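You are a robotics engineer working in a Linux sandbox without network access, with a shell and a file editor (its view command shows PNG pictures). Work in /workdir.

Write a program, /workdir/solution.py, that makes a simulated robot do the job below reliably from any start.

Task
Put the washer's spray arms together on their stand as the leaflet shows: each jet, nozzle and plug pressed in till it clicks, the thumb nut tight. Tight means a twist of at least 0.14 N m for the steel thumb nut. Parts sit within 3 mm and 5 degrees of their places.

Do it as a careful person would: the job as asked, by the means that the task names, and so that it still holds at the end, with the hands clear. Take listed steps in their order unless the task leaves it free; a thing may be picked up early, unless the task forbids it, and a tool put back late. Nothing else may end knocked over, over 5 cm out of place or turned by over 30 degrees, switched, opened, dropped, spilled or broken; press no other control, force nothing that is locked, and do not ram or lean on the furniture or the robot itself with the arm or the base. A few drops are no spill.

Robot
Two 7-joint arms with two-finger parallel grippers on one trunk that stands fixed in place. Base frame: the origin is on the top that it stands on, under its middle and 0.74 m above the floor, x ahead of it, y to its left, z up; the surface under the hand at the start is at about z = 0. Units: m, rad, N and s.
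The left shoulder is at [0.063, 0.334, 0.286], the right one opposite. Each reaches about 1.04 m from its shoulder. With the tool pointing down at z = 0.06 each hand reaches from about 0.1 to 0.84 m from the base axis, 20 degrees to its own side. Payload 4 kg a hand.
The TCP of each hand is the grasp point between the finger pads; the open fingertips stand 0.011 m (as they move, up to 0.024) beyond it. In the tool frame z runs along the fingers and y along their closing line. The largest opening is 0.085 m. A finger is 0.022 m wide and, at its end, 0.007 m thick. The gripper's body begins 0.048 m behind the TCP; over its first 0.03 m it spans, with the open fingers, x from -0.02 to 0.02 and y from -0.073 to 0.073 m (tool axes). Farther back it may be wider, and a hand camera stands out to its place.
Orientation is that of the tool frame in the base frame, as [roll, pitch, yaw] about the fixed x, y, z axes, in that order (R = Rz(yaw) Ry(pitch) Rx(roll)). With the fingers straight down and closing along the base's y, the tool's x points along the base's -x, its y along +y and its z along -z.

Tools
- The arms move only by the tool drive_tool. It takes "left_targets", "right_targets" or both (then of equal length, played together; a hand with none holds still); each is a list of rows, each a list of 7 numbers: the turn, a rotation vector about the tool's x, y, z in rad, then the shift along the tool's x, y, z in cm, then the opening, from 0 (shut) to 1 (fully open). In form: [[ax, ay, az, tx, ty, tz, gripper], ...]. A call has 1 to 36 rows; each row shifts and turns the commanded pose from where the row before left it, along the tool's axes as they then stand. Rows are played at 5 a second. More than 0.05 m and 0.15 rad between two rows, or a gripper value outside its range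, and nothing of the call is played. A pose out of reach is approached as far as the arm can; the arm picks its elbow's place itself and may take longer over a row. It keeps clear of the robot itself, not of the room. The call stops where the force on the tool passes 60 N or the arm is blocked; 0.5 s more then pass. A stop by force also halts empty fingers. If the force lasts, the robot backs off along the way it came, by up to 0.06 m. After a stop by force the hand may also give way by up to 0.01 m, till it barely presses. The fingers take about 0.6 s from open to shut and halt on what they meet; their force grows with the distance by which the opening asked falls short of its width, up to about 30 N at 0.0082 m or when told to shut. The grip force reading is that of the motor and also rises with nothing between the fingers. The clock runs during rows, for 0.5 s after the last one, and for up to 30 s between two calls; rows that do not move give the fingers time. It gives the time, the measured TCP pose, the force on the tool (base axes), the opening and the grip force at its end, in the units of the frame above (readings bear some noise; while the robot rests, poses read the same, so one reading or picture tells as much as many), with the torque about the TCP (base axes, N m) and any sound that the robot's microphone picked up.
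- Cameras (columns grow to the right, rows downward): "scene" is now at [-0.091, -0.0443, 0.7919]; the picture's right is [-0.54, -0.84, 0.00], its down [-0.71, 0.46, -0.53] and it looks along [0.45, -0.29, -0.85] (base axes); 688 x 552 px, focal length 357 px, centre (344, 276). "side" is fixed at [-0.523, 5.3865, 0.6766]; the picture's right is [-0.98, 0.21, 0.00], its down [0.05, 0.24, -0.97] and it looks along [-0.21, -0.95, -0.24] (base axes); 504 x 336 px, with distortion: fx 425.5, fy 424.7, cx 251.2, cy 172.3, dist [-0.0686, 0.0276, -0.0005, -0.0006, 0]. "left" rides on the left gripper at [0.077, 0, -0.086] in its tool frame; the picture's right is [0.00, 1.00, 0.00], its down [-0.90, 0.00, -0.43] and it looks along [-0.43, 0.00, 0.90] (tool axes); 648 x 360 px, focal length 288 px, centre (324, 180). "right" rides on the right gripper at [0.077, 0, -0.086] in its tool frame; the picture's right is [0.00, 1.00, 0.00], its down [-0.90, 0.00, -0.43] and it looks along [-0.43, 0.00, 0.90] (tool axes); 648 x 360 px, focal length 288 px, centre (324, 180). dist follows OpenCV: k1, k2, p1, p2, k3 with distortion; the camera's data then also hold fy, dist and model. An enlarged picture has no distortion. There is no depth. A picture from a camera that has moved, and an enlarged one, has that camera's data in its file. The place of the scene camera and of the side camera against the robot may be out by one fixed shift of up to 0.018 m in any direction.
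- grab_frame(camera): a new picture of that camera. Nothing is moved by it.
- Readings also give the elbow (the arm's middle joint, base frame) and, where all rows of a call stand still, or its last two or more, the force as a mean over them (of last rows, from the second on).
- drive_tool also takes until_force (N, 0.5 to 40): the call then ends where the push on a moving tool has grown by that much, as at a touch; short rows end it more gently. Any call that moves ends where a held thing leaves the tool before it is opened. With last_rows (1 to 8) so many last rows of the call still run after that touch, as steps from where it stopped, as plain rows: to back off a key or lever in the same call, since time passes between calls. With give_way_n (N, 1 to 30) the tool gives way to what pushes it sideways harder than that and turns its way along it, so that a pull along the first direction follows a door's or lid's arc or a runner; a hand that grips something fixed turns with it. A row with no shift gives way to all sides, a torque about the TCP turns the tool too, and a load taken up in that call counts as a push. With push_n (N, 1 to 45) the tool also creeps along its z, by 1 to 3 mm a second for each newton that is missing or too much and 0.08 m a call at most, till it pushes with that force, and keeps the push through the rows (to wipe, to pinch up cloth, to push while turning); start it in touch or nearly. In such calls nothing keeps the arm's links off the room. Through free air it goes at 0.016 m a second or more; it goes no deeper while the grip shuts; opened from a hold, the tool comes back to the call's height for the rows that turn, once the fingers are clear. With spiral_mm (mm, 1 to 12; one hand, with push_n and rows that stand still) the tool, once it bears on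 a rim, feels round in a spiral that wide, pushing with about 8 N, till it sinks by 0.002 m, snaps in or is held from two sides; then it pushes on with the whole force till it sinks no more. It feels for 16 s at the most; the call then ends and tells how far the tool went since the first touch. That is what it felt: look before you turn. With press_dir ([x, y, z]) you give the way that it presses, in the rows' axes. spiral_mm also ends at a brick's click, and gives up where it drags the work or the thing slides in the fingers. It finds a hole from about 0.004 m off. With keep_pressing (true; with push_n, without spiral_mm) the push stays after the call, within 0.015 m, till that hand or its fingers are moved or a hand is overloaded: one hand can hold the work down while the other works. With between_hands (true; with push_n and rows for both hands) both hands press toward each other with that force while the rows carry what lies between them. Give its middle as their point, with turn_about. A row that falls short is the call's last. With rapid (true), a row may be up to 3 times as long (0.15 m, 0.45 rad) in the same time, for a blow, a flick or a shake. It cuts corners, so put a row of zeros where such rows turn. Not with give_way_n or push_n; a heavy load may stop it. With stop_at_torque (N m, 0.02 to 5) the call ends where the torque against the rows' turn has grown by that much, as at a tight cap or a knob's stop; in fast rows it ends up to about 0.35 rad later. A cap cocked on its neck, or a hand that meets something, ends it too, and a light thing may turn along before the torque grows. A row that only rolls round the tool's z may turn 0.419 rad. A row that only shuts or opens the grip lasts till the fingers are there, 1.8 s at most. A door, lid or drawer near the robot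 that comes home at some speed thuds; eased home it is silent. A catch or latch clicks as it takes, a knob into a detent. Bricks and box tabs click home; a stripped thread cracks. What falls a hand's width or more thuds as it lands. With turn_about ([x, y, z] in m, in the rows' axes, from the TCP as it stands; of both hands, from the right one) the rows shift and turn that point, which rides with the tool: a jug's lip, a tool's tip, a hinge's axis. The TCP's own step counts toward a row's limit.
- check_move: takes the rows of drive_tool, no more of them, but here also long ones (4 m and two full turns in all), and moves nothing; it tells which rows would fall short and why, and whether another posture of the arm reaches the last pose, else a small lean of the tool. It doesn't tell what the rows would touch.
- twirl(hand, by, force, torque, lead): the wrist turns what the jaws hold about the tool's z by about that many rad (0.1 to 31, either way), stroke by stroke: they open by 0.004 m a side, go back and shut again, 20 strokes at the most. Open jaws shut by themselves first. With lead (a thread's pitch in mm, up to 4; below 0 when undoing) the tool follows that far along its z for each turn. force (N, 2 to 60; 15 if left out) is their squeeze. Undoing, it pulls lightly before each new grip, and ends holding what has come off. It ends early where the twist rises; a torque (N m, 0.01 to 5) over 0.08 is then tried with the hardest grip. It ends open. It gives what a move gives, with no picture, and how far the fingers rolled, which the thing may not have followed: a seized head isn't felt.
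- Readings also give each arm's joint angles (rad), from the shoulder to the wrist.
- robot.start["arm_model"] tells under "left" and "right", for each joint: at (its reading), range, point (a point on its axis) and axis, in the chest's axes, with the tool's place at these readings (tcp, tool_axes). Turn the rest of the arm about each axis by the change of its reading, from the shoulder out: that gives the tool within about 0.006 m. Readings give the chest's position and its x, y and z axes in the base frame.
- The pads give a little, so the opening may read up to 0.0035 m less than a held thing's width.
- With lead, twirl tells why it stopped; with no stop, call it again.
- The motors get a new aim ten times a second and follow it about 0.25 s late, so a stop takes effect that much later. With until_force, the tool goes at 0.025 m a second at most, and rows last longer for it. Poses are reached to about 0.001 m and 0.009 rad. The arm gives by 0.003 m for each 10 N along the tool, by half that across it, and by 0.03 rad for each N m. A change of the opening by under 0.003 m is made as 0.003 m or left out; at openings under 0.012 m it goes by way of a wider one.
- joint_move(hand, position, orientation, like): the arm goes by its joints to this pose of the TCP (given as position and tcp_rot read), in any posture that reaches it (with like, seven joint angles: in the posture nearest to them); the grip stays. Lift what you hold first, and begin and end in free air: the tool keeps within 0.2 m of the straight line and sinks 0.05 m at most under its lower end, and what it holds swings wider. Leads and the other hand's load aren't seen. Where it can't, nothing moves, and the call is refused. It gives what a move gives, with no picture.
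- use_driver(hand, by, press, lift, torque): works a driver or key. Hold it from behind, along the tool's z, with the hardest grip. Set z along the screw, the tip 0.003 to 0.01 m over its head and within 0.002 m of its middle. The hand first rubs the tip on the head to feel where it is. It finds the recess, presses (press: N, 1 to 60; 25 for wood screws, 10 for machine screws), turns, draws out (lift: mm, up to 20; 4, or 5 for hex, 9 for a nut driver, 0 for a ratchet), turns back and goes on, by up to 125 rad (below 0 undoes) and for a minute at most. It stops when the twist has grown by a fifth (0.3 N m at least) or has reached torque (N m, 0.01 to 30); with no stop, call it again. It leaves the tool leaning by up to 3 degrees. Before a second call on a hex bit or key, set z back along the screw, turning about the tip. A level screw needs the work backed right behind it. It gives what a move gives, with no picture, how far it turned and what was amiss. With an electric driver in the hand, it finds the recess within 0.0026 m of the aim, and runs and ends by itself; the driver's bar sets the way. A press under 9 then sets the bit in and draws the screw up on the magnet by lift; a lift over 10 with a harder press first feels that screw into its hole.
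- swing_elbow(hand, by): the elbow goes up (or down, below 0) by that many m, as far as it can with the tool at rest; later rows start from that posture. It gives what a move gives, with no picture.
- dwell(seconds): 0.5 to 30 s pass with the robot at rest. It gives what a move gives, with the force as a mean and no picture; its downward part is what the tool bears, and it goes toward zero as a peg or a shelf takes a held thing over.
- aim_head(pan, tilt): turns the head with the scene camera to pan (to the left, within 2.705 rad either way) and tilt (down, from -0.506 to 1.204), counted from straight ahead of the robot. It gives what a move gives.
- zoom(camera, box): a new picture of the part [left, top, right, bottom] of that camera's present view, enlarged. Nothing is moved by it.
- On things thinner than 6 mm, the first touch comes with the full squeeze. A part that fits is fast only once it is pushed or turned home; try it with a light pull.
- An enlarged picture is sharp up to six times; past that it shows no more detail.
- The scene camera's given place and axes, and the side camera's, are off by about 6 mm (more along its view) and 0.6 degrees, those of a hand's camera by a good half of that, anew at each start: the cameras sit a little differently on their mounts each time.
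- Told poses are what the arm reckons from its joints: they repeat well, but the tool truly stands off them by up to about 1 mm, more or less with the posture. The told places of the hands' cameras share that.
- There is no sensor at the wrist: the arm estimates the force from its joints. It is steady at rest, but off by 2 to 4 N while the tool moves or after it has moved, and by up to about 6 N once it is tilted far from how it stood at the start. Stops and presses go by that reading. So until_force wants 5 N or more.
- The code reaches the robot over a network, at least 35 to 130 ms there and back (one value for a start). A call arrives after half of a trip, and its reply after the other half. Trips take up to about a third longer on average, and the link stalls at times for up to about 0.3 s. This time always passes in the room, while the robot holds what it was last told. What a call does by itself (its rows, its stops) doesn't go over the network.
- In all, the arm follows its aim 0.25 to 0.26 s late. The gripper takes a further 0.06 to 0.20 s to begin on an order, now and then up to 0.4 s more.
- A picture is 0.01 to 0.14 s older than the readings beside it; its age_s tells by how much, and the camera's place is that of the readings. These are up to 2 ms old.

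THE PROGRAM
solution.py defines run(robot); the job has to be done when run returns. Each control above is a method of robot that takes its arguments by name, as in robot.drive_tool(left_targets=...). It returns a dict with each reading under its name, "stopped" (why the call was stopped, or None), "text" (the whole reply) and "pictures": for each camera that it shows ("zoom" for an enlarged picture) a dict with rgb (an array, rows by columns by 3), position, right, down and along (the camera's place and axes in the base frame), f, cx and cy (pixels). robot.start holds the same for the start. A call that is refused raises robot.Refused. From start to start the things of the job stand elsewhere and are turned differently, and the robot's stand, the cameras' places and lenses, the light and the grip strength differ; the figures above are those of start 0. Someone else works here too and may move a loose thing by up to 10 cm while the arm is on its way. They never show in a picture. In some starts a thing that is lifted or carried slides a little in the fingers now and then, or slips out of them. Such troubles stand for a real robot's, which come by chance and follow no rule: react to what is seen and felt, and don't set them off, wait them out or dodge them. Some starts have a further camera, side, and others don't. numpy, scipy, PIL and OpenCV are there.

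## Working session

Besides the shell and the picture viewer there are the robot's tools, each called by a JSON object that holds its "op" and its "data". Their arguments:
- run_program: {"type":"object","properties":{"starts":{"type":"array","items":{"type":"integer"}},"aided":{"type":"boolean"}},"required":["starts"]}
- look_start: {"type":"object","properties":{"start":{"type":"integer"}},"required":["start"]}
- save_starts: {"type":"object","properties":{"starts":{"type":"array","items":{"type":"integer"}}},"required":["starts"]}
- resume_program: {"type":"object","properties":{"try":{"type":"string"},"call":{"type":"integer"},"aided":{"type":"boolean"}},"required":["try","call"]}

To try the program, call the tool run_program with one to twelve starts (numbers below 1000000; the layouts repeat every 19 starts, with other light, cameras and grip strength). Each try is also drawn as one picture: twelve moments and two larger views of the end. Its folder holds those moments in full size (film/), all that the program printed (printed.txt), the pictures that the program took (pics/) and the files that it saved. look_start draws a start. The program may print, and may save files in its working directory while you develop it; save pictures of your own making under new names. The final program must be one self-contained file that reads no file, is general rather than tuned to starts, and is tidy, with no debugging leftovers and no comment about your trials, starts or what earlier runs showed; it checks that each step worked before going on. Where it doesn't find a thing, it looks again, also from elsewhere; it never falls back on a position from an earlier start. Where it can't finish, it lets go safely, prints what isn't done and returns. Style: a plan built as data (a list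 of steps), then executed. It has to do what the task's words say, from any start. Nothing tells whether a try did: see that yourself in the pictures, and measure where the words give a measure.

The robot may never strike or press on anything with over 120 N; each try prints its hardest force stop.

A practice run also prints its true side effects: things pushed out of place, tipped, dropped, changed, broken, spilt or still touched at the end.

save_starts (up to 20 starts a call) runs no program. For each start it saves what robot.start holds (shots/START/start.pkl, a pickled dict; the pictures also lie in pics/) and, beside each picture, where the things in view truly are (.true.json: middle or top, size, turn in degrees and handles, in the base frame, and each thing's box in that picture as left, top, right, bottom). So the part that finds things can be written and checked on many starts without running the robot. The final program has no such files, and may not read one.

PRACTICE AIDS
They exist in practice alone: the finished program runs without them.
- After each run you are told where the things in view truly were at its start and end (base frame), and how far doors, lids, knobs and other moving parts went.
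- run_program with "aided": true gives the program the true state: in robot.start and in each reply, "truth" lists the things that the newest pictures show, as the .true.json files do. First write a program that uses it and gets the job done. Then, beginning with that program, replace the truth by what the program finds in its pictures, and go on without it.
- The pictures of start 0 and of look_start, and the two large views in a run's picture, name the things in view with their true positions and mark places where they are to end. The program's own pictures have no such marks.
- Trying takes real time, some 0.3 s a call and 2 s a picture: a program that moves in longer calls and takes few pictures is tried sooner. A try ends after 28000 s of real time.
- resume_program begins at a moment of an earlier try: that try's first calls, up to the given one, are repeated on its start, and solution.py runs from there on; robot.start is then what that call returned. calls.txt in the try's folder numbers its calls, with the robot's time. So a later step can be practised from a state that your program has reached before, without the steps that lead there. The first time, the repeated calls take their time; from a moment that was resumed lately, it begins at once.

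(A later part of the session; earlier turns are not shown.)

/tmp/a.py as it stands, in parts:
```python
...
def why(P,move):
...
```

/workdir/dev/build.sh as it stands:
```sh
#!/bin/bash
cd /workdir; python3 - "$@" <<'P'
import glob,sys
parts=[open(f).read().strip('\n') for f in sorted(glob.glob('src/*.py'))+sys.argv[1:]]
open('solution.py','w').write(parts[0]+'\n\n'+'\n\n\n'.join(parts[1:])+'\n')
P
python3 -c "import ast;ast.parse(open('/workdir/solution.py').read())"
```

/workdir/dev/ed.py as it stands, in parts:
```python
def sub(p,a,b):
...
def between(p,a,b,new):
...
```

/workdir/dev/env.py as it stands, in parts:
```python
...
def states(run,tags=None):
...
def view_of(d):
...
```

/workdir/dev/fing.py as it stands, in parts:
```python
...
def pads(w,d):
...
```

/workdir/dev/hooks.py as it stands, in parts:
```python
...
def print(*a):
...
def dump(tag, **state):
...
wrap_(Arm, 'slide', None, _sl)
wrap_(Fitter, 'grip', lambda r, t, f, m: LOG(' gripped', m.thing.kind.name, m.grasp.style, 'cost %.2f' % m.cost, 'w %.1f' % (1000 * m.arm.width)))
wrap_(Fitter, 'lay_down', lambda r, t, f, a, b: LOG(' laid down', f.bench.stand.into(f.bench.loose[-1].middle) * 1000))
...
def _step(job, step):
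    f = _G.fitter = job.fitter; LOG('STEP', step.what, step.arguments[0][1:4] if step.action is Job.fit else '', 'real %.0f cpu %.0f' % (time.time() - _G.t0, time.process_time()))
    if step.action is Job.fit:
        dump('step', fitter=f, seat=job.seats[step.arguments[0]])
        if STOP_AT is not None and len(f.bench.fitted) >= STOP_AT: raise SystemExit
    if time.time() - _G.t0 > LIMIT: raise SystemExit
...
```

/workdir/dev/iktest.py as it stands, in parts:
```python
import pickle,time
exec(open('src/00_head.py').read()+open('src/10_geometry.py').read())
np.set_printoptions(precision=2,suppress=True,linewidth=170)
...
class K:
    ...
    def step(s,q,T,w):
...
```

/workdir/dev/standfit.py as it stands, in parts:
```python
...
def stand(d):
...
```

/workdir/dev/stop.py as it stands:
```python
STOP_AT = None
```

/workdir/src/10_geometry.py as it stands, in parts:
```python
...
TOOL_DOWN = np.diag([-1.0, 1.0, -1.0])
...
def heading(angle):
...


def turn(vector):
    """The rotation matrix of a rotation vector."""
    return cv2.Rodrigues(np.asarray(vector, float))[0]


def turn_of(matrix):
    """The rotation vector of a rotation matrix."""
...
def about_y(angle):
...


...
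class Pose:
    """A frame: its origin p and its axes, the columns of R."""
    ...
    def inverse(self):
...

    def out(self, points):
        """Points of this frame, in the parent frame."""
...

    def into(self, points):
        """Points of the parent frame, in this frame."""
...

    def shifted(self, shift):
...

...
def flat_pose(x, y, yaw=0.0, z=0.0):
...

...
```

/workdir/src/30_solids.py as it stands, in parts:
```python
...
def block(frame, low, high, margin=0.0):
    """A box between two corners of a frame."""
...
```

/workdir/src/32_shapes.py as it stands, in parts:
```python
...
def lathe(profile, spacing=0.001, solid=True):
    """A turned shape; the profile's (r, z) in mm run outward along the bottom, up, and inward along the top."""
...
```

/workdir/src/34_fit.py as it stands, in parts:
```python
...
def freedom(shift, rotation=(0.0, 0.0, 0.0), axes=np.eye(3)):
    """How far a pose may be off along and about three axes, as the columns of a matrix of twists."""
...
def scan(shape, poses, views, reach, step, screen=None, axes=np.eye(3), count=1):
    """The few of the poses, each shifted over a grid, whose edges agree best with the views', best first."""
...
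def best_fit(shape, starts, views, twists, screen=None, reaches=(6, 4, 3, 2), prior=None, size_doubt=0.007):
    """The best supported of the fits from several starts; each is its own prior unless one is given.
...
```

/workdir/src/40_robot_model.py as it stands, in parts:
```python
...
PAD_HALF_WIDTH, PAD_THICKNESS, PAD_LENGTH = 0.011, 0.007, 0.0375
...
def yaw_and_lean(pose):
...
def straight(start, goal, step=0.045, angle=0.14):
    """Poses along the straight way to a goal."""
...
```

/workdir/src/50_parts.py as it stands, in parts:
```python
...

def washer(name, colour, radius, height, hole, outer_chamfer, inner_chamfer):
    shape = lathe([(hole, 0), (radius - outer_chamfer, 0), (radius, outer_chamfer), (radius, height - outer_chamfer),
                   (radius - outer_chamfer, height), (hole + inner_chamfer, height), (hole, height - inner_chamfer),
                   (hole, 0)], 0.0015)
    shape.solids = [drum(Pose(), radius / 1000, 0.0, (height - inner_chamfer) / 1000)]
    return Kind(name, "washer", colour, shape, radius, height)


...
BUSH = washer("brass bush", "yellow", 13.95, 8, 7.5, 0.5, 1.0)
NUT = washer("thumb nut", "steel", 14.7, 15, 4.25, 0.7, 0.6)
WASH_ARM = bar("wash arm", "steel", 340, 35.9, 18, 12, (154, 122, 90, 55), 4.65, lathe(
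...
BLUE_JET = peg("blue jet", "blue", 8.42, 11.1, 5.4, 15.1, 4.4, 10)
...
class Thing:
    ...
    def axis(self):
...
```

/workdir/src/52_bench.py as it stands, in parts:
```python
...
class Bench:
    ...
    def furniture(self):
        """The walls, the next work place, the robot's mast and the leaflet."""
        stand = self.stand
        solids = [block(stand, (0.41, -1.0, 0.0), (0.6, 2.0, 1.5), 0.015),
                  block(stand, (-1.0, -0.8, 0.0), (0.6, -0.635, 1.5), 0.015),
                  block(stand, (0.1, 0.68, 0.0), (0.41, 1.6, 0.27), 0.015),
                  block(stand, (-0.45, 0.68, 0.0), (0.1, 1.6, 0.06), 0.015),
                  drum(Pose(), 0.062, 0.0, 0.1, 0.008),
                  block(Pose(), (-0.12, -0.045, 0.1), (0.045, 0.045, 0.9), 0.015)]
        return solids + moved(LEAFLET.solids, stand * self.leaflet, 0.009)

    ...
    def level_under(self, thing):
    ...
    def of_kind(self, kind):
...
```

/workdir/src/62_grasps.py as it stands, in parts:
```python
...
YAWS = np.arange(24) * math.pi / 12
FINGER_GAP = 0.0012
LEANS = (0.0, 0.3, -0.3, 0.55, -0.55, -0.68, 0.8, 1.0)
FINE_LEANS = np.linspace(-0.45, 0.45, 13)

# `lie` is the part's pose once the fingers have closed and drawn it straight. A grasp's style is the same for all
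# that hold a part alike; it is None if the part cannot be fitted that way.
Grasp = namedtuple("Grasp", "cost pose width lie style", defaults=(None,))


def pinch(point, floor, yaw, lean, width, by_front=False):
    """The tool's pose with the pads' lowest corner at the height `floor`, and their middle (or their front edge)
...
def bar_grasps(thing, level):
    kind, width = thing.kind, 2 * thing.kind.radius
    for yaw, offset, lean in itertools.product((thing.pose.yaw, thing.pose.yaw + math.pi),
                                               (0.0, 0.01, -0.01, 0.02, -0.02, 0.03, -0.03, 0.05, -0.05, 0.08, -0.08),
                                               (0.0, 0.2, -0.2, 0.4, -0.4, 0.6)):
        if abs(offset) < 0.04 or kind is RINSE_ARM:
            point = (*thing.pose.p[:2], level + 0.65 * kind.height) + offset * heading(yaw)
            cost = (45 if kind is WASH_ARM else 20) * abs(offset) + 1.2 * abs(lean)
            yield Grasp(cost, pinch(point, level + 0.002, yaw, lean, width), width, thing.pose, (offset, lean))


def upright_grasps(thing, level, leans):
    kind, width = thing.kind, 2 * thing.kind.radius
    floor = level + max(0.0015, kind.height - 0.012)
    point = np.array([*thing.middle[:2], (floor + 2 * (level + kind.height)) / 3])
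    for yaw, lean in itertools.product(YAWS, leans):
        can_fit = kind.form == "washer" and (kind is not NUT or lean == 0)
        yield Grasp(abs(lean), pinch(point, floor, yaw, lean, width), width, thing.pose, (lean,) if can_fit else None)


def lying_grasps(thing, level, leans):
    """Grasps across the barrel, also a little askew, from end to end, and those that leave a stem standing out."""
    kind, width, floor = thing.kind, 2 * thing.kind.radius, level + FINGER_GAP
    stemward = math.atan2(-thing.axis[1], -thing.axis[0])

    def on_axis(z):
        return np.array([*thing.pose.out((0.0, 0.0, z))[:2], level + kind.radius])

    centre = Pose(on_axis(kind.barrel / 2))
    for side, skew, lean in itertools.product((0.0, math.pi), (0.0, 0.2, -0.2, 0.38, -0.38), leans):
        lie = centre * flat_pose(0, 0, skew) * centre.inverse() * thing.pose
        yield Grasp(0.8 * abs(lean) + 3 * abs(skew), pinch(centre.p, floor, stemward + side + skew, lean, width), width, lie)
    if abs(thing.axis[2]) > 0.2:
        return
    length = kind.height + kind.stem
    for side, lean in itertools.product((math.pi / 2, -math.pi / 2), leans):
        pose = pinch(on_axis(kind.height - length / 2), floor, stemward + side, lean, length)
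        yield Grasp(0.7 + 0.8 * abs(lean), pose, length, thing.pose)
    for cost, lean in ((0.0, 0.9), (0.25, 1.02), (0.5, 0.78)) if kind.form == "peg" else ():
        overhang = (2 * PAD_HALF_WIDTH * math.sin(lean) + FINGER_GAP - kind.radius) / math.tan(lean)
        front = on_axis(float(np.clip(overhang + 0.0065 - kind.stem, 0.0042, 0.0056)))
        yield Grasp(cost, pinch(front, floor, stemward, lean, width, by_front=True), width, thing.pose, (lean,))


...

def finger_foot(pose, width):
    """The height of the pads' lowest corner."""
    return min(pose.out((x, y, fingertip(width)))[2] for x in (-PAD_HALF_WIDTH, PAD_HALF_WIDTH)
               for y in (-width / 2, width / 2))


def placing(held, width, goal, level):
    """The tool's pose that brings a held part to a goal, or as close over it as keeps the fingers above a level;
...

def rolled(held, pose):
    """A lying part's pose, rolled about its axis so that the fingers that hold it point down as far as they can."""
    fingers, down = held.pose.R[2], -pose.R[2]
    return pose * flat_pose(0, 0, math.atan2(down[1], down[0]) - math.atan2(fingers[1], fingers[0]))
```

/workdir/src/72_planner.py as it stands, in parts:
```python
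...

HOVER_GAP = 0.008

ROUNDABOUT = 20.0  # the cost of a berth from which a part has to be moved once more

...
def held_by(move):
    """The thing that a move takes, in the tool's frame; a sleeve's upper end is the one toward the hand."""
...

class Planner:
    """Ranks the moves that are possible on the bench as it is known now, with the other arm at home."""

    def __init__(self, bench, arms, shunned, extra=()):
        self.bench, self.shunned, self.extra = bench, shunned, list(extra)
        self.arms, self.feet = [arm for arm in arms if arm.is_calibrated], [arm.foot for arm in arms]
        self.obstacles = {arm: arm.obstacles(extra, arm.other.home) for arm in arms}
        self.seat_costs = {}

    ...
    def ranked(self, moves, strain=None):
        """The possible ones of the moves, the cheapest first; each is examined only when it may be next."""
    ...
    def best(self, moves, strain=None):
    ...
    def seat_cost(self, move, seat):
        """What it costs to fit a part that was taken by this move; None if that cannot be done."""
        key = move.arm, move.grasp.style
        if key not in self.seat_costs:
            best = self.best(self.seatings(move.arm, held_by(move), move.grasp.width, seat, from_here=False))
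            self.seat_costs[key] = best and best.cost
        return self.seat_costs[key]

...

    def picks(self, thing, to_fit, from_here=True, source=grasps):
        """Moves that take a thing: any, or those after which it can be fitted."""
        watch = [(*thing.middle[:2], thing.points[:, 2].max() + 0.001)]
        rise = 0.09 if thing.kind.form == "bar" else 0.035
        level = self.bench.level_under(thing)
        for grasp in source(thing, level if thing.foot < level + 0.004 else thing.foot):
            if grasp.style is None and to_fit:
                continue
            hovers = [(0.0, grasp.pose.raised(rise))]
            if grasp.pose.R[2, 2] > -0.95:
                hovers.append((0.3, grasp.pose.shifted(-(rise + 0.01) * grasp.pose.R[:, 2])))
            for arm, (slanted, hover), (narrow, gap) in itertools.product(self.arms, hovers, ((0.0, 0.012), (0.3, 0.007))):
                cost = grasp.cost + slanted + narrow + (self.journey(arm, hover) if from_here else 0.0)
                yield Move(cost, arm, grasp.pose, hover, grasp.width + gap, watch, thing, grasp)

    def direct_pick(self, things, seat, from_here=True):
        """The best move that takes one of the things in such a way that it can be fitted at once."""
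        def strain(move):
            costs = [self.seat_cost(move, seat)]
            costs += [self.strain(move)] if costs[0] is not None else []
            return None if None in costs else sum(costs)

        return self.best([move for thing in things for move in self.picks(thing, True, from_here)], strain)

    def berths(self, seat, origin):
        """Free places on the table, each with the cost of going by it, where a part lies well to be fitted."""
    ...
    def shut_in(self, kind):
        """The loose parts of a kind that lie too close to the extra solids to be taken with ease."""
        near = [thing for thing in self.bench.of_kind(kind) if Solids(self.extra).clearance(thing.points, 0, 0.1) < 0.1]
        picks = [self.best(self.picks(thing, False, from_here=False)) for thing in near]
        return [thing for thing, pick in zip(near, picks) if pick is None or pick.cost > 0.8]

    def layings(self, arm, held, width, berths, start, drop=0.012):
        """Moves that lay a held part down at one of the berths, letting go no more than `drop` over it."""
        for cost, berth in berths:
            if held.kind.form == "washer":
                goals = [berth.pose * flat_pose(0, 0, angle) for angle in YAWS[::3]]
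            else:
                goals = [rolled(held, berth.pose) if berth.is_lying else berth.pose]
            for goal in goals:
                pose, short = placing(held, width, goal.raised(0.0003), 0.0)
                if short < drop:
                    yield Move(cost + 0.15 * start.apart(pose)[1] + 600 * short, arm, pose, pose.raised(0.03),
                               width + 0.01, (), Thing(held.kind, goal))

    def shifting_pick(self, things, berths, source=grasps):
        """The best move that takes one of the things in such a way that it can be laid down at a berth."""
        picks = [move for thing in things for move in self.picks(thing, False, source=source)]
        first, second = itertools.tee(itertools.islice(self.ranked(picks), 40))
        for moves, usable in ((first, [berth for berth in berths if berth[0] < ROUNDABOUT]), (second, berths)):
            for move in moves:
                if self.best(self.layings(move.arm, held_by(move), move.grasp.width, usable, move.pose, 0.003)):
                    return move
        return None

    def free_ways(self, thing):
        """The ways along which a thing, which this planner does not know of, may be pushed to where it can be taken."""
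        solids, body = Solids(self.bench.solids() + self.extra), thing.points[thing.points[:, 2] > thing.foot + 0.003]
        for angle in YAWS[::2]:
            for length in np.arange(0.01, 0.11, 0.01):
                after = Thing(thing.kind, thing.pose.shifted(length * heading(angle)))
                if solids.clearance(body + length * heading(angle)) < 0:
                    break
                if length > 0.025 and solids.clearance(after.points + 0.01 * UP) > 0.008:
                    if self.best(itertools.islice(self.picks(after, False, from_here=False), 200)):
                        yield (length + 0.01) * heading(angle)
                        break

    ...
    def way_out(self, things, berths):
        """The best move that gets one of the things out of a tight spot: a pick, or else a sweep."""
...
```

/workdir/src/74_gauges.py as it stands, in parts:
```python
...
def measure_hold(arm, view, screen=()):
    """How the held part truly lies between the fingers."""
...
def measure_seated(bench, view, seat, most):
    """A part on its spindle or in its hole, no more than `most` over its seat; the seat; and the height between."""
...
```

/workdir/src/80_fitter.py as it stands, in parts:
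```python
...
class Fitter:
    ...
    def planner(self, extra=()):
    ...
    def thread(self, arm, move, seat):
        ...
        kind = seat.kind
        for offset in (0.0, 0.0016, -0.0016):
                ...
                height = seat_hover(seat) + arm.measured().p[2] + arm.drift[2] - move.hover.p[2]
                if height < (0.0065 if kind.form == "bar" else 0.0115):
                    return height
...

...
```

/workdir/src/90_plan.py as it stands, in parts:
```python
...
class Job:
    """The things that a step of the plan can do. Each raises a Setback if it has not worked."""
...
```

```bash
cd /workdir && cat dev/ed.py; cat > /tmp/e1.py <<'E'
exec(open('dev/ed.py').read())
sub('10_geometry','''    return cv2.Rodrigues(np.asarray(vector, float))[0]
''','''    x, y, z = map(float, vector)
    angle = math.sqrt(x * x + y * y + z * z) or 1.0
    s, c = math.sin(angle) / angle, 2 * (math.sin(angle / 2) / angle) ** 2
    return np.array([[1 - c * (y * y + z * z), c * x * y - s * z, c * x * z + s * y],
                     [c * x * y + s * z, 1 - c * (x * x + z * z), c * y * z - s * x],
                     [c * x * z - s * y, c * y * z + s * x, 1 - c * (x * x + y * y)]])
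''')
sub('52_bench','''        solids = [block(stand, (0.41, -1.0, 0.0), (0.6, 2.0, 1.5), 0.015),
''','''        solids = [block(stand, (0.41, -1.0, 0.0), (0.6, 2.0, 0.1), 0.005),
                  block(stand, (0.42, -1.0, 0.0), (0.6, 2.0, 1.5), 0.008),
''')
sub('52_bench','"""The walls, the next work place, the robot\'s mast and the leaflet."""','"""The skirting, the walls, the next work place, the robot\'s mast and the leaflet."""')
sub('50_parts','''def washer(name, colour, radius, height, hole, outer_chamfer, inner_chamfer):
    shape = lathe([(hole, 0), (radius - outer_chamfer, 0), (radius, outer_chamfer), (radius, height - outer_chamfer),
                   (radius - outer_chamfer, height), (hole + inner_chamfer, height), (hole, height - inner_chamfer),
                   (hole, 0)], 0.0015)
''','''def washer(name, colour, radius, height, hole, outer_chamfer, inner_chamfer, hub=0.0):
    """A ring; a narrower hub under it does not show from above."""
    shape = lathe([(hole, hub), (radius - outer_chamfer, hub), (radius, hub + outer_chamfer),
                   (radius, height - outer_chamfer), (radius - outer_chamfer, height), (hole + inner_chamfer, height),
                   (hole, height - inner_chamfer), (hole, hub)], 0.0015)
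''')
sub('50_parts','NUT = washer("thumb nut", "steel", 14.7, 15, 4.25, 0.7, 0.6)','NUT = washer("thumb nut", "steel", 14.95, 16, 4.35, 0.75, 0.45, hub=5.3)')
between('62_grasps','def lying_grasps','def finger_foot','''def axis_point(thing, level, z):
    """A point on the axis of a thing that lies on its side."""
    return np.array([*thing.pose.out((0.0, 0.0, z))[:2], level + thing.kind.radius])


def lying_grasps(thing, level, leans):
    """Grasps across the barrel, also a little askew, and from end to end."""
    kind, width, floor = thing.kind, 2 * thing.kind.radius, level + FINGER_GAP
    stemward, centre = math.atan2(-thing.axis[1], -thing.axis[0]), Pose(axis_point(thing, level, kind.barrel / 2))
    for side, skew, lean in itertools.product((0.0, math.pi), (0.0, 0.2, -0.2, 0.38, -0.38), leans):
        pose = pinch(centre.p, floor, stemward + side + skew, lean, width)
        lie = centre * flat_pose(0, 0, skew) * centre.inverse() * thing.pose
        yield Grasp(0.8 * abs(lean) + 3 * abs(skew), pose, width, lie)
    length = kind.height + kind.stem
    for side, lean in itertools.product((math.pi / 2, -math.pi / 2), leans) if abs(thing.axis[2]) < 0.2 else ():
        pose = pinch(axis_point(thing, level, kind.height - length / 2), floor, stemward + side, lean, length)
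        yield Grasp(0.7 + 0.8 * abs(lean), pose, length, thing.pose)


def head_grasps(thing, level):
    """Grasps of a lying peg from behind its head, which leave the stem standing out."""
    kind, width, stemward = thing.kind, 2 * thing.kind.radius, math.atan2(-thing.axis[1], -thing.axis[0])
    for cost, lean in ((0.0, 0.9), (0.25, 1.02), (0.5, 0.78)):
        overhang = (2 * PAD_HALF_WIDTH * math.sin(lean) + FINGER_GAP - kind.radius) / math.tan(lean)
        front = axis_point(thing, level, float(np.clip(overhang + 0.0065 - kind.stem, 0.0042, 0.0056)))
        pose = pinch(front, level + FINGER_GAP, stemward, lean, width, by_front=True)
        yield Grasp(cost, pose, width, thing.pose, (lean,))


def fitting_grasps(thing, level):
    """The grasps after which a part can be fitted."""
    if thing.kind.form == "bar":
        return bar_grasps(thing, level)
    if thing.kind.form == "peg":
        return head_grasps(thing, level) if abs(thing.axis[2]) < 0.2 else ()
    return () if thing.is_lying else upright_grasps(thing, level, (0.0,) if thing.kind is NUT else LEANS)


def all_grasps(thing, level):
    if thing.kind.form == "bar":
        return bar_grasps(thing, level)
    if thing.is_lying:
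        return itertools.chain(lying_grasps(thing, level, LEANS), fitting_grasps(thing, level))
    return upright_grasps(thing, level, LEANS)


def tight_grasps(thing, level):
    """Grasps for a small thing in a tight spot: in finer steps, and also with the edge of the pads."""
    for grasp in (lying_grasps if thing.is_lying else upright_grasps)(thing, level, FINE_LEANS):
        yaw, lean = yaw_and_lean(grasp.pose)
        for shift in (0.0, 0.004, -0.004, 0.0075, -0.0075) if abs(lean) < 0.35 else (0.0,):
            yield Grasp(grasp.cost + 100 * abs(shift), grasp.pose.shifted(shift * heading(yaw)), grasp.width, grasp.lie)


''')
sub('62_grasps','''LEANS = (0.0, 0.3, -0.3, 0.55, -0.55, -0.68, 0.8, 1.0)
FINE_LEANS = np.linspace(-0.45, 0.45, 13)
''','''LEANS = (0.0, 0.27, -0.27, 0.52, -0.52, 0.66, -0.68, 0.8, 1.0)
FINE_LEANS = np.linspace(-0.75, 1.2, 27)
''')
sub('62_grasps','''# `lie` is the part's pose once the fingers have closed and drawn it straight. A grasp's style is the same for all
# that hold a part alike; it is None if the part cannot be fitted that way.
Grasp = namedtuple("Grasp", "cost pose width lie style", defaults=(None,))
''','''# `lie` is the part's pose once the fingers have closed and drawn it straight.
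Grasp = namedtuple("Grasp", "cost pose width lie")
''')
sub('62_grasps','width, thing.pose, (offset, lean))','width, thing.pose)')
sub('62_grasps','''        can_fit = kind.form == "washer" and (kind is not NUT or lean == 0)
        yield Grasp(abs(lean), pinch(point, floor, yaw, lean, width), width, thing.pose, (lean,) if can_fit else None)
''','''        yield Grasp(abs(lean), pinch(point, floor, yaw, lean, width), width, thing.pose)
''')
sub('62_grasps','yield Grasp(cost, pose, width, thing.pose, (lean,))','yield Grasp(cost, pose, width, thing.pose)')
sub('62_grasps','''def rolled(held, pose):
    """A lying part's pose, rolled about its axis so that the fingers that hold it point down as far as they can."""
    fingers, down = held.pose.R[2], -pose.R[2]
    return pose * flat_pose(0, 0, math.atan2(down[1], down[0]) - math.atan2(fingers[1], fingers[0]))''','''def rolled(held, pose):
    """A lying part's pose, rolled about its axis so that the fingers that hold it point down as far as they can;
    for one that is held by its ends, also with the fingers leaning."""
    fingers, down = held.pose.R[2], -pose.R[2]
    upright = math.atan2(down[1], down[0]) - math.atan2(fingers[1], fingers[0])
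    leans = (0.0, 0.3, -0.3, 0.6, -0.6) if abs(held.axis[1]) > 0.7 else (0.0,)
    return [pose * flat_pose(0, 0, upright + lean) for lean in leans]''')
f='72_planner'
sub(f,'''class Planner:''','''def manner(move):
    """A key that is the same for all moves after which an arm holds a part alike."""
    held = held_by(move)
    return move.arm, *np.round(20 * held.axis), *np.round(500 * held.pose.p)


class Planner:''')
sub(f,'key = move.arm, move.grasp.style','key = manner(move)')
sub(f,'''    def picks(self, thing, to_fit, from_here=True, source=grasps):
        """Moves that take a thing: any, or those after which it can be fitted."""''','''    def picks(self, thing, source=all_grasps, from_here=True):
        """Moves that take a thing by the grasps of a source."""''')
sub(f,'''            if grasp.style is None and to_fit:
                continue
''','')
sub(f,'self.picks(thing, True, from_here)','self.picks(thing, fitting_grasps, from_here)')
sub(f,'self.picks(thing, False, from_here=False)','self.picks(thing, from_here=False)')
sub(f,'self.picks(after, False, from_here=False)','self.picks(after, from_here=False)')
sub(f,'goals = [rolled(held, berth.pose) if berth.is_lying else berth.pose]','goals = rolled(held, berth.pose) if berth.is_lying else [berth.pose]')
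between(f,'    def shifting_pick','    def free_ways','''    def shifting_pick(self, things, berths, source=all_grasps):
        """The best move that takes one of the things in such a way that it can be laid down at a berth."""
        first, second = itertools.tee(self.ranked(move for thing in things for move in self.picks(thing, source)))
        for moves, usable in ((first, [berth for berth in berths if berth[0] < ROUNDABOUT]), (second, berths)):
            tried = set()
            for move in moves:
                if manner(move) not in tried:
                    if self.best(self.layings(move.arm, held_by(move), move.grasp.width, usable, move.pose, 0.003)):
                        return move
                    tried.add(manner(move))
        return None

''')
sub('80_fitter','if height < (0.0065 if kind.form == "bar" else 0.0115):','if height < (0.0065 if kind.form == "bar" else 0.0085 if kind is NUT else 0.0115):')
E
python3 /tmp/e1.py; sed -i 's/m.grasp.style, /"%.2f" % yaw_and_lean(m.pose)[1], /' dev/hooks.py; grep -n "style\|grasps(" src/*.py | grep -v "^src/62"
```

```text
def sub(p,a,b):
    s=open(p).read();assert a in s,(p,a);open(p,'w').write(s.replace(a,b))
def between(p,a,b,new):
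    s=open(p).read();i=s.index(a);j=s.index(b,i) if b else len(s);open(p,'w').write(s[:i]+new+s[j:])
src/72_planner.py:86:        key = move.arm, move.grasp.style
src/72_planner.py:124:            if grasp.style is None and to_fit:Traceback (most recent call last):
  File "/tmp/e1.py", line 2, in <module>
    sub('10_geometry','''    return cv2.Rodrigues(np.asarray(vector, float))[0]
    ~~~^^^^^^^^^^^^^^^^^^^^^^^^^^^^^^^^^^^^^^^^^^^^^^^^^^^^^^^^^^^^^^^^^^^^^^^^
    ''','''    x, y, z = map(float, vector)
    ^^^^^^^^^^^^^^^^^^^^^^^^^^^^^^^^^^^^^^^
    ...<4 lines>...
                         [c * x * z - s * y, c * y * z + s * x, 1 - c * (x * x + y * y)]])
                         ^^^^^^^^^^^^^^^^^^^^^^^^^^^^^^^^^^^^^^^^^^^^^^^^^^^^^^^^^^^^^^^^^
    ''')
    ^^^^
  File "<string>", line 2, in sub
FileNotFoundError: [Errno 2] No such file or directory: '10_geometry'
```

```bash
cd /workdir && cat > dev/ed.py <<'E'
import os
def _p(p): return p if os.path.exists(p) else '/workdir/src/%s.py'%p
def sub(p,a,b):
    p=_p(p);s=open(p).read();assert a in s,(p,a);open(p,'w').write(s.replace(a,b))
def between(p,a,b,new):
    p=_p(p);s=open(p).read();i=s.index(a);j=s.index(b,i) if b else len(s);open(p,'w').write(s[:i]+new+s[j:])
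E
mkdir -p backup && cp -r src backup/src_038 && python3 /tmp/e1.py; grep -n "style" src/*.py dev/hooks.py; cat > /tmp/b.py <<'E'
exec(open('/tmp/a.py').read().split("if __name__")[0])
def show(m): return m and (m.arm.side,m.thing.middle,'cost %.2f'%m.cost,np.degrees(yaw_and_lean(m.pose)),m.grasp and m.grasp.width,m.way)
def test(f,seat):
    P=f.planner();T=f.bench.of_kind(seat.kind);t0=time.time()
    print('direct',show(P.direct_pick(T,seat)),time.time()-t0);B=P.berths(seat,T[0].middle);print(len(B),time.time()-t0)
    for t in T: print(' out',show(P.way_out([t],B)),time.time()-t0)
d=[d for d in states('038_start5',('step',))][-1];test(d['fitter'],d['seat'])
d=[d for d in states('038_start3',('step',))][-1];test(d['fitter'],d['seat'])
d=[d for d in states('038_start4',('step',))][-1];f=d['fitter']
f.bench.loose=[d for d in states('038_start4',('survey',)) if d['n']==77][0]['bench'].loose;test(f,d['seat'])
for run in ('038_start6','038_start2','038_start1'):
    for d in states(run,('hold','seated')):
        if d['tag']=='hold' and d['arm'].held.kind is NUT:
            r=measure_hold(d['arm'],view_of(d));print(run,'hold',r.support,r.state[-1],(r.pose.p-d['result'].pose.p)*1000,np.degrees(turn_of(r.pose.R@TOOL_DOWN.T)*[1,1,0]),r.pose.R[:,2],r.pose.p*1000)
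        elif d['tag']=='seated' and d['seat'].kind is NUT:
            r=measure_seated(d['bench'],view_of(d),d['seat'],d['most']);print(run,'seated',r[0].support,r[2]*1000,r[0].pose.R[:,2])
E
python3 /tmp/b.py
```

```text
direct None 0.08283448219299316
492 5.498917818069458
 out ('right', array([ 0.046, -0.427,  0.007]), 'cost 2.75', array([-66.283, -38.961]), 0.022949999999999998, None) 5.758827447891235
direct None 0.07011294364929199
168 3.2293078899383545
 out ('right', array([ 0.46 , -0.1  ,  0.007]), 'cost 1.14', array([-0.   , -8.594]), None, array([0.04, 0.  , 0.  ])) 42.48622131347656
 out ('left', array([ 0.27 , -0.194,  0.011]), 'cost 2.16', array([ 0.097, 12.892]), 0.025099999999999997, None) 44.969093561172485
direct ('left', array([0.647, 0.276, 0.005]), 'cost 2.11', array([150.   , -38.961]), 0.036, None) 1.8402643203735352
26 8.522570610046387
 out ('left', array([0.647, 0.276, 0.005]), 'cost 2.07', array([150.  , -15.47]), 0.036, None) 9.243837118148804
038_start6 hold 0.6123858519434985 0.18229869118323033 [ 2.409  0.092 -0.689] [ 0.313 -0.402  0.   ] [-0.003  0.004 -1.   ] [ 1.063 -0.003 27.299]
038_start6 seated 0.15611777677393804 5.221548512541381 [-0.028  0.023  0.999]
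038_start6 seated 0.15471278103766603 5.895644449467787 [ 0.003 -0.018  1.   ]
038_start6 seated 0.17458845842100965 8.134091299504925 [-0.022 -0.018  1.   ]
038_start2 hold 0.5772968523114875 0.09868407436879559 [ 1.833 -0.038 -0.072] [-0.316 -1.355  0.   ] [ 0.014  0.015 -1.   ] [-0.157 -0.087 26.26 ]
038_start2 hold 0.5720390576256774 -0.4229606482356021 [ 1.922 -0.076 -0.19 ] [ 0.037 -1.609  0.   ] [ 0.011  0.02  -1.   ] [-0.459 -0.182 26.815]
038_start2 seated 0.6298680702053178 7.1402276795702555 [-0.013 -0.001  1.   ]
038_start2 seated 0.5562125923110898 -0.585514289776055 [-0.005  0.012  1.   ]
038_start1 hold 0.654570759887526 -0.6474644109524382 [ 2.311 -0.072 -0.452] [-0.508 -0.808  0.   ] [ 0.006  0.009 -1.   ] [ 1.025 -0.103 27.302]
038_start1 hold 0.6271031866614747 -0.9230928463391541 [ 2.175 -0.02  -0.302] [-0.272 -0.595  0.   ] [ 0.003  0.007 -1.   ] [ 0.678  0.002 27.933]
038_start1 seated 0.643354332449746 6.1555889996462225 [-0.006  0.002  1.   ]
038_start1 seated 0.6857765674677057 -1.0491992802421817 [-0.018 -0.002  1.   ]
```

```bash
cd /workdir && cat > /tmp/b.py <<'E'
exec(open('/tmp/a.py').read().split("if __name__")[0])
d=[d for d in states('038_start3',('step',))][-1];f=d['fitter'];seat=d['seat'];P=f.planner()
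t=f.bench.of_kind(BLUE_JET)[0];print(t.middle,t.axis,f.bench.stand.into(t.middle),f.bench.level_under(t),f.bench.leaflet.p)
T={}
for m in P.picks(t):
    y,l=yaw_and_lean(m.pose);w=why(P,m)[0];k=T.setdefault((m.arm.side,round(l,2)),{})
    if k.get(round(math.degrees(y))%360)!='o': k[round(math.degrees(y))%360]=w
for l in sorted(T): print(l,''.join(T[l][y] for y in sorted(T[l])))
B=P.berths(seat,t.middle);seen=set()
for m in P.picks(t):
    if m.arm.side=='left' and manner(m) not in seen:
        seen.add(manner(m));L=list(P.layings(m.arm,held_by(m),m.grasp.width,B[:60],m.pose,1))
        print(np.round(yaw_and_lean(m.pose)[1],2),np.round(yaw_and_lean(L[0].pose)[1],2),'short',placing(held_by(m),m.grasp.width,L[0].thing.pose,0)[1],Counter(why(P,x) for x in L))
E
python3 /tmp/b.py
```

```text
[ 0.46  -0.1    0.007] [-0.     0.003 -1.   ] [0.085 0.151 0.007] 0.0 [0.177 0.01  0.   ]
('left', -0.68) rlhoooooorohhhhhhhrrrrrr
('left', -0.52) hhhoooorrrrrhhhhhohrrrrr
('left', -0.27) hhooooooorohhhhhhooohhhh
('left', 0.0) hhhhhooohrhhhhhhhooohhhh
('left', 0.27) hhhhhooohrhhhhoooooooooh
('left', 0.52) hhhoooorrrrrhoooooorrrrr
('left', 0.66) hhhooorrrrrrrloooooooroh
('left', 0.8) hhhhlrrrrrrrrrlooooorrrh
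('left', 1.0) hhhllrrrrrrrrrloooorrrrr
('right', -0.68) llhoooooooohhhrhhhhhohll
('right', -0.52) hhhooooooooohhrhhohooohh
('right', -0.27) hhooooooooorrrrrrooohhhh
('right', 0.0) hhhhhooohhhhhhrhhooohhhh
('right', 0.27) rrrrrooohhhhhhroooooooor
('right', 0.52) hrrroooooohhhorooooooooo
('right', 0.66) rrrrrooooollllrooooooooh
('right', 0.8) rrrrrrhoolllllrooooohhhr
('right', 1.0) hrrrlrlhllllrrrrrooohhhr
0.0 -1.55 short 0.0020196856073618034 Counter({'reach': 37, 'links': 16, 'hand': 7})
0.27 -1.3 short 0.004562938055313494 Counter({'reach': 27, 'links': 21, 'hand': 12})
-0.27 1.3 short 0.004563992799665876 Counter({'reach': 33, 'links': 18, 'hand': 9})
0.52 -1.05 short 0.006912935014085747 Counter({'reach': 24, 'hand': 22, 'links': 14})
-0.52 1.05 short 0.006916696914275865 Counter({'reach': 33, 'ok': 11, 'links': 10, 'hand': 5, 'hover reach': 1})
0.66 -0.91 short 0.007836264922185853 Counter({'hand': 31, 'reach': 20, 'links': 9})
-0.68 0.89 short 0.007904878084638673 Counter({'reach': 27, 'ok': 12, 'hand': 11, 'links': 7, 'hover reach': 3})
0.8 -0.77 short 0.008059536698090156 Counter({'ok': 27, 'hand': 16, 'reach': 12, 'links': 5})
1.0 -0.57 short 0.008038152227598917 Counter({'ok': 33, 'hand': 19, 'reach': 5, 'hover reach': 3})
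```

```bash
cd /workdir && cat > /tmp/e2.py <<'E'
exec(open('dev/ed.py').read())
between('72_planner','    def shifting_pick','    def free_ways','''    def shifting_pick(self, things, berths, source=all_grasps):
        """The best move that takes one of the things in such a way that it can be laid down at a berth; where that
        can be, right down and at a berth from which it can be fitted."""
        ranked = self.ranked(move for thing in things for move in self.picks(thing, source))
        handy = [berth for berth in berths if berth[0] < ROUNDABOUT]
        for moves, usable, drop in zip(itertools.tee(ranked, 3), (handy, handy, berths), (0.003, DROP, DROP)):
            tried = set()
            for move in moves:
                if manner(move) not in tried:
                    if self.best(self.layings(move.arm, held_by(move), move.grasp.width, usable, move.pose, drop)):
                        return move
                    tried.add(manner(move))
        return None

''')
sub('72_planner','start, drop=0.012)','start, drop=DROP)')
sub('72_planner','HOVER_GAP = 0.008\n\n','HOVER_GAP = 0.008\nDROP = 0.012  # how high over the table a part may be let go\n')
E
python3 /tmp/e2.py; cat > /tmp/b.py <<'E'
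exec(open('/tmp/a.py').read().split("if __name__")[0])
d=[d for d in states('038_start3',('step',))][-1];f=d['fitter'];seat=d['seat'];P=f.planner()
t=f.bench.of_kind(BLUE_JET)[0];B=P.berths(seat,t.middle);t0=time.time();m=P.way_out([t],B);print(m.cost,yaw_and_lean(m.pose),time.time()-t0)
# cocked nut
D=[d for d in states('038_start6',('seated',)) if d['seat'].kind is NUT]
ims=[]
for d in D:
    v=view_of(d);seat=d['seat']
    poses=[seat.pose*flat_pose(0,0,yaw)*Pose((0.008,0,0.014),about_y(a))*Pose((0,0,-.008)) for yaw in YAWS for a in (.3,.5,.7)]
    st=scan(NUT.shape,poses,[v],(.004,.004,.002),.001,count=4)
    r=best_fit(NUT.shape,st,[v],freedom((.002,.002,.001),(.1,.1,.1)));print(r.support,seat.pose.into(r.pose.out((0,0,.008)))*1000,seat.pose.into(r.pose.p)*1000,r.pose.R[:,2])
E
python3 /tmp/b.py; echo 'STOP_AT = 0' > dev/stop.py; cat >> dev/hooks.py <<'E'
E
python3 - <<'E'
s=open('/workdir/dev/hooks.py').read()
s=s.replace("    if step.action is Job.fit:\n        dump","    if STOP_AT == -1 and step.action is Job.make_room: dump('step', fitter=f, seat=None); raise SystemExit\n    if step.action is Job.fit:\n        dump")
open('/workdir/dev/hooks.py','w').write(s)
E
echo 'STOP_AT = -1' > dev/stop.py; dev/build.sh dev/hooks.py dev/stop.py
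```

```text
0.8531705707005863 (0.7853981633974482, -0.52) 4.869295120239258
0.37288333745871893 [ 6.239  0.248 12.17 ] [1.731 0.24  5.562] [0.563 0.001 0.826]
0.4124386070711327 [ 6.994 -0.024 13.926] [ 2.304 -0.078  7.445] [0.586 0.007 0.81 ]
0.4358209843424517 [ 6.241  0.297 12.584] [1.526 0.288 6.122] [0.589 0.001 0.808]
```

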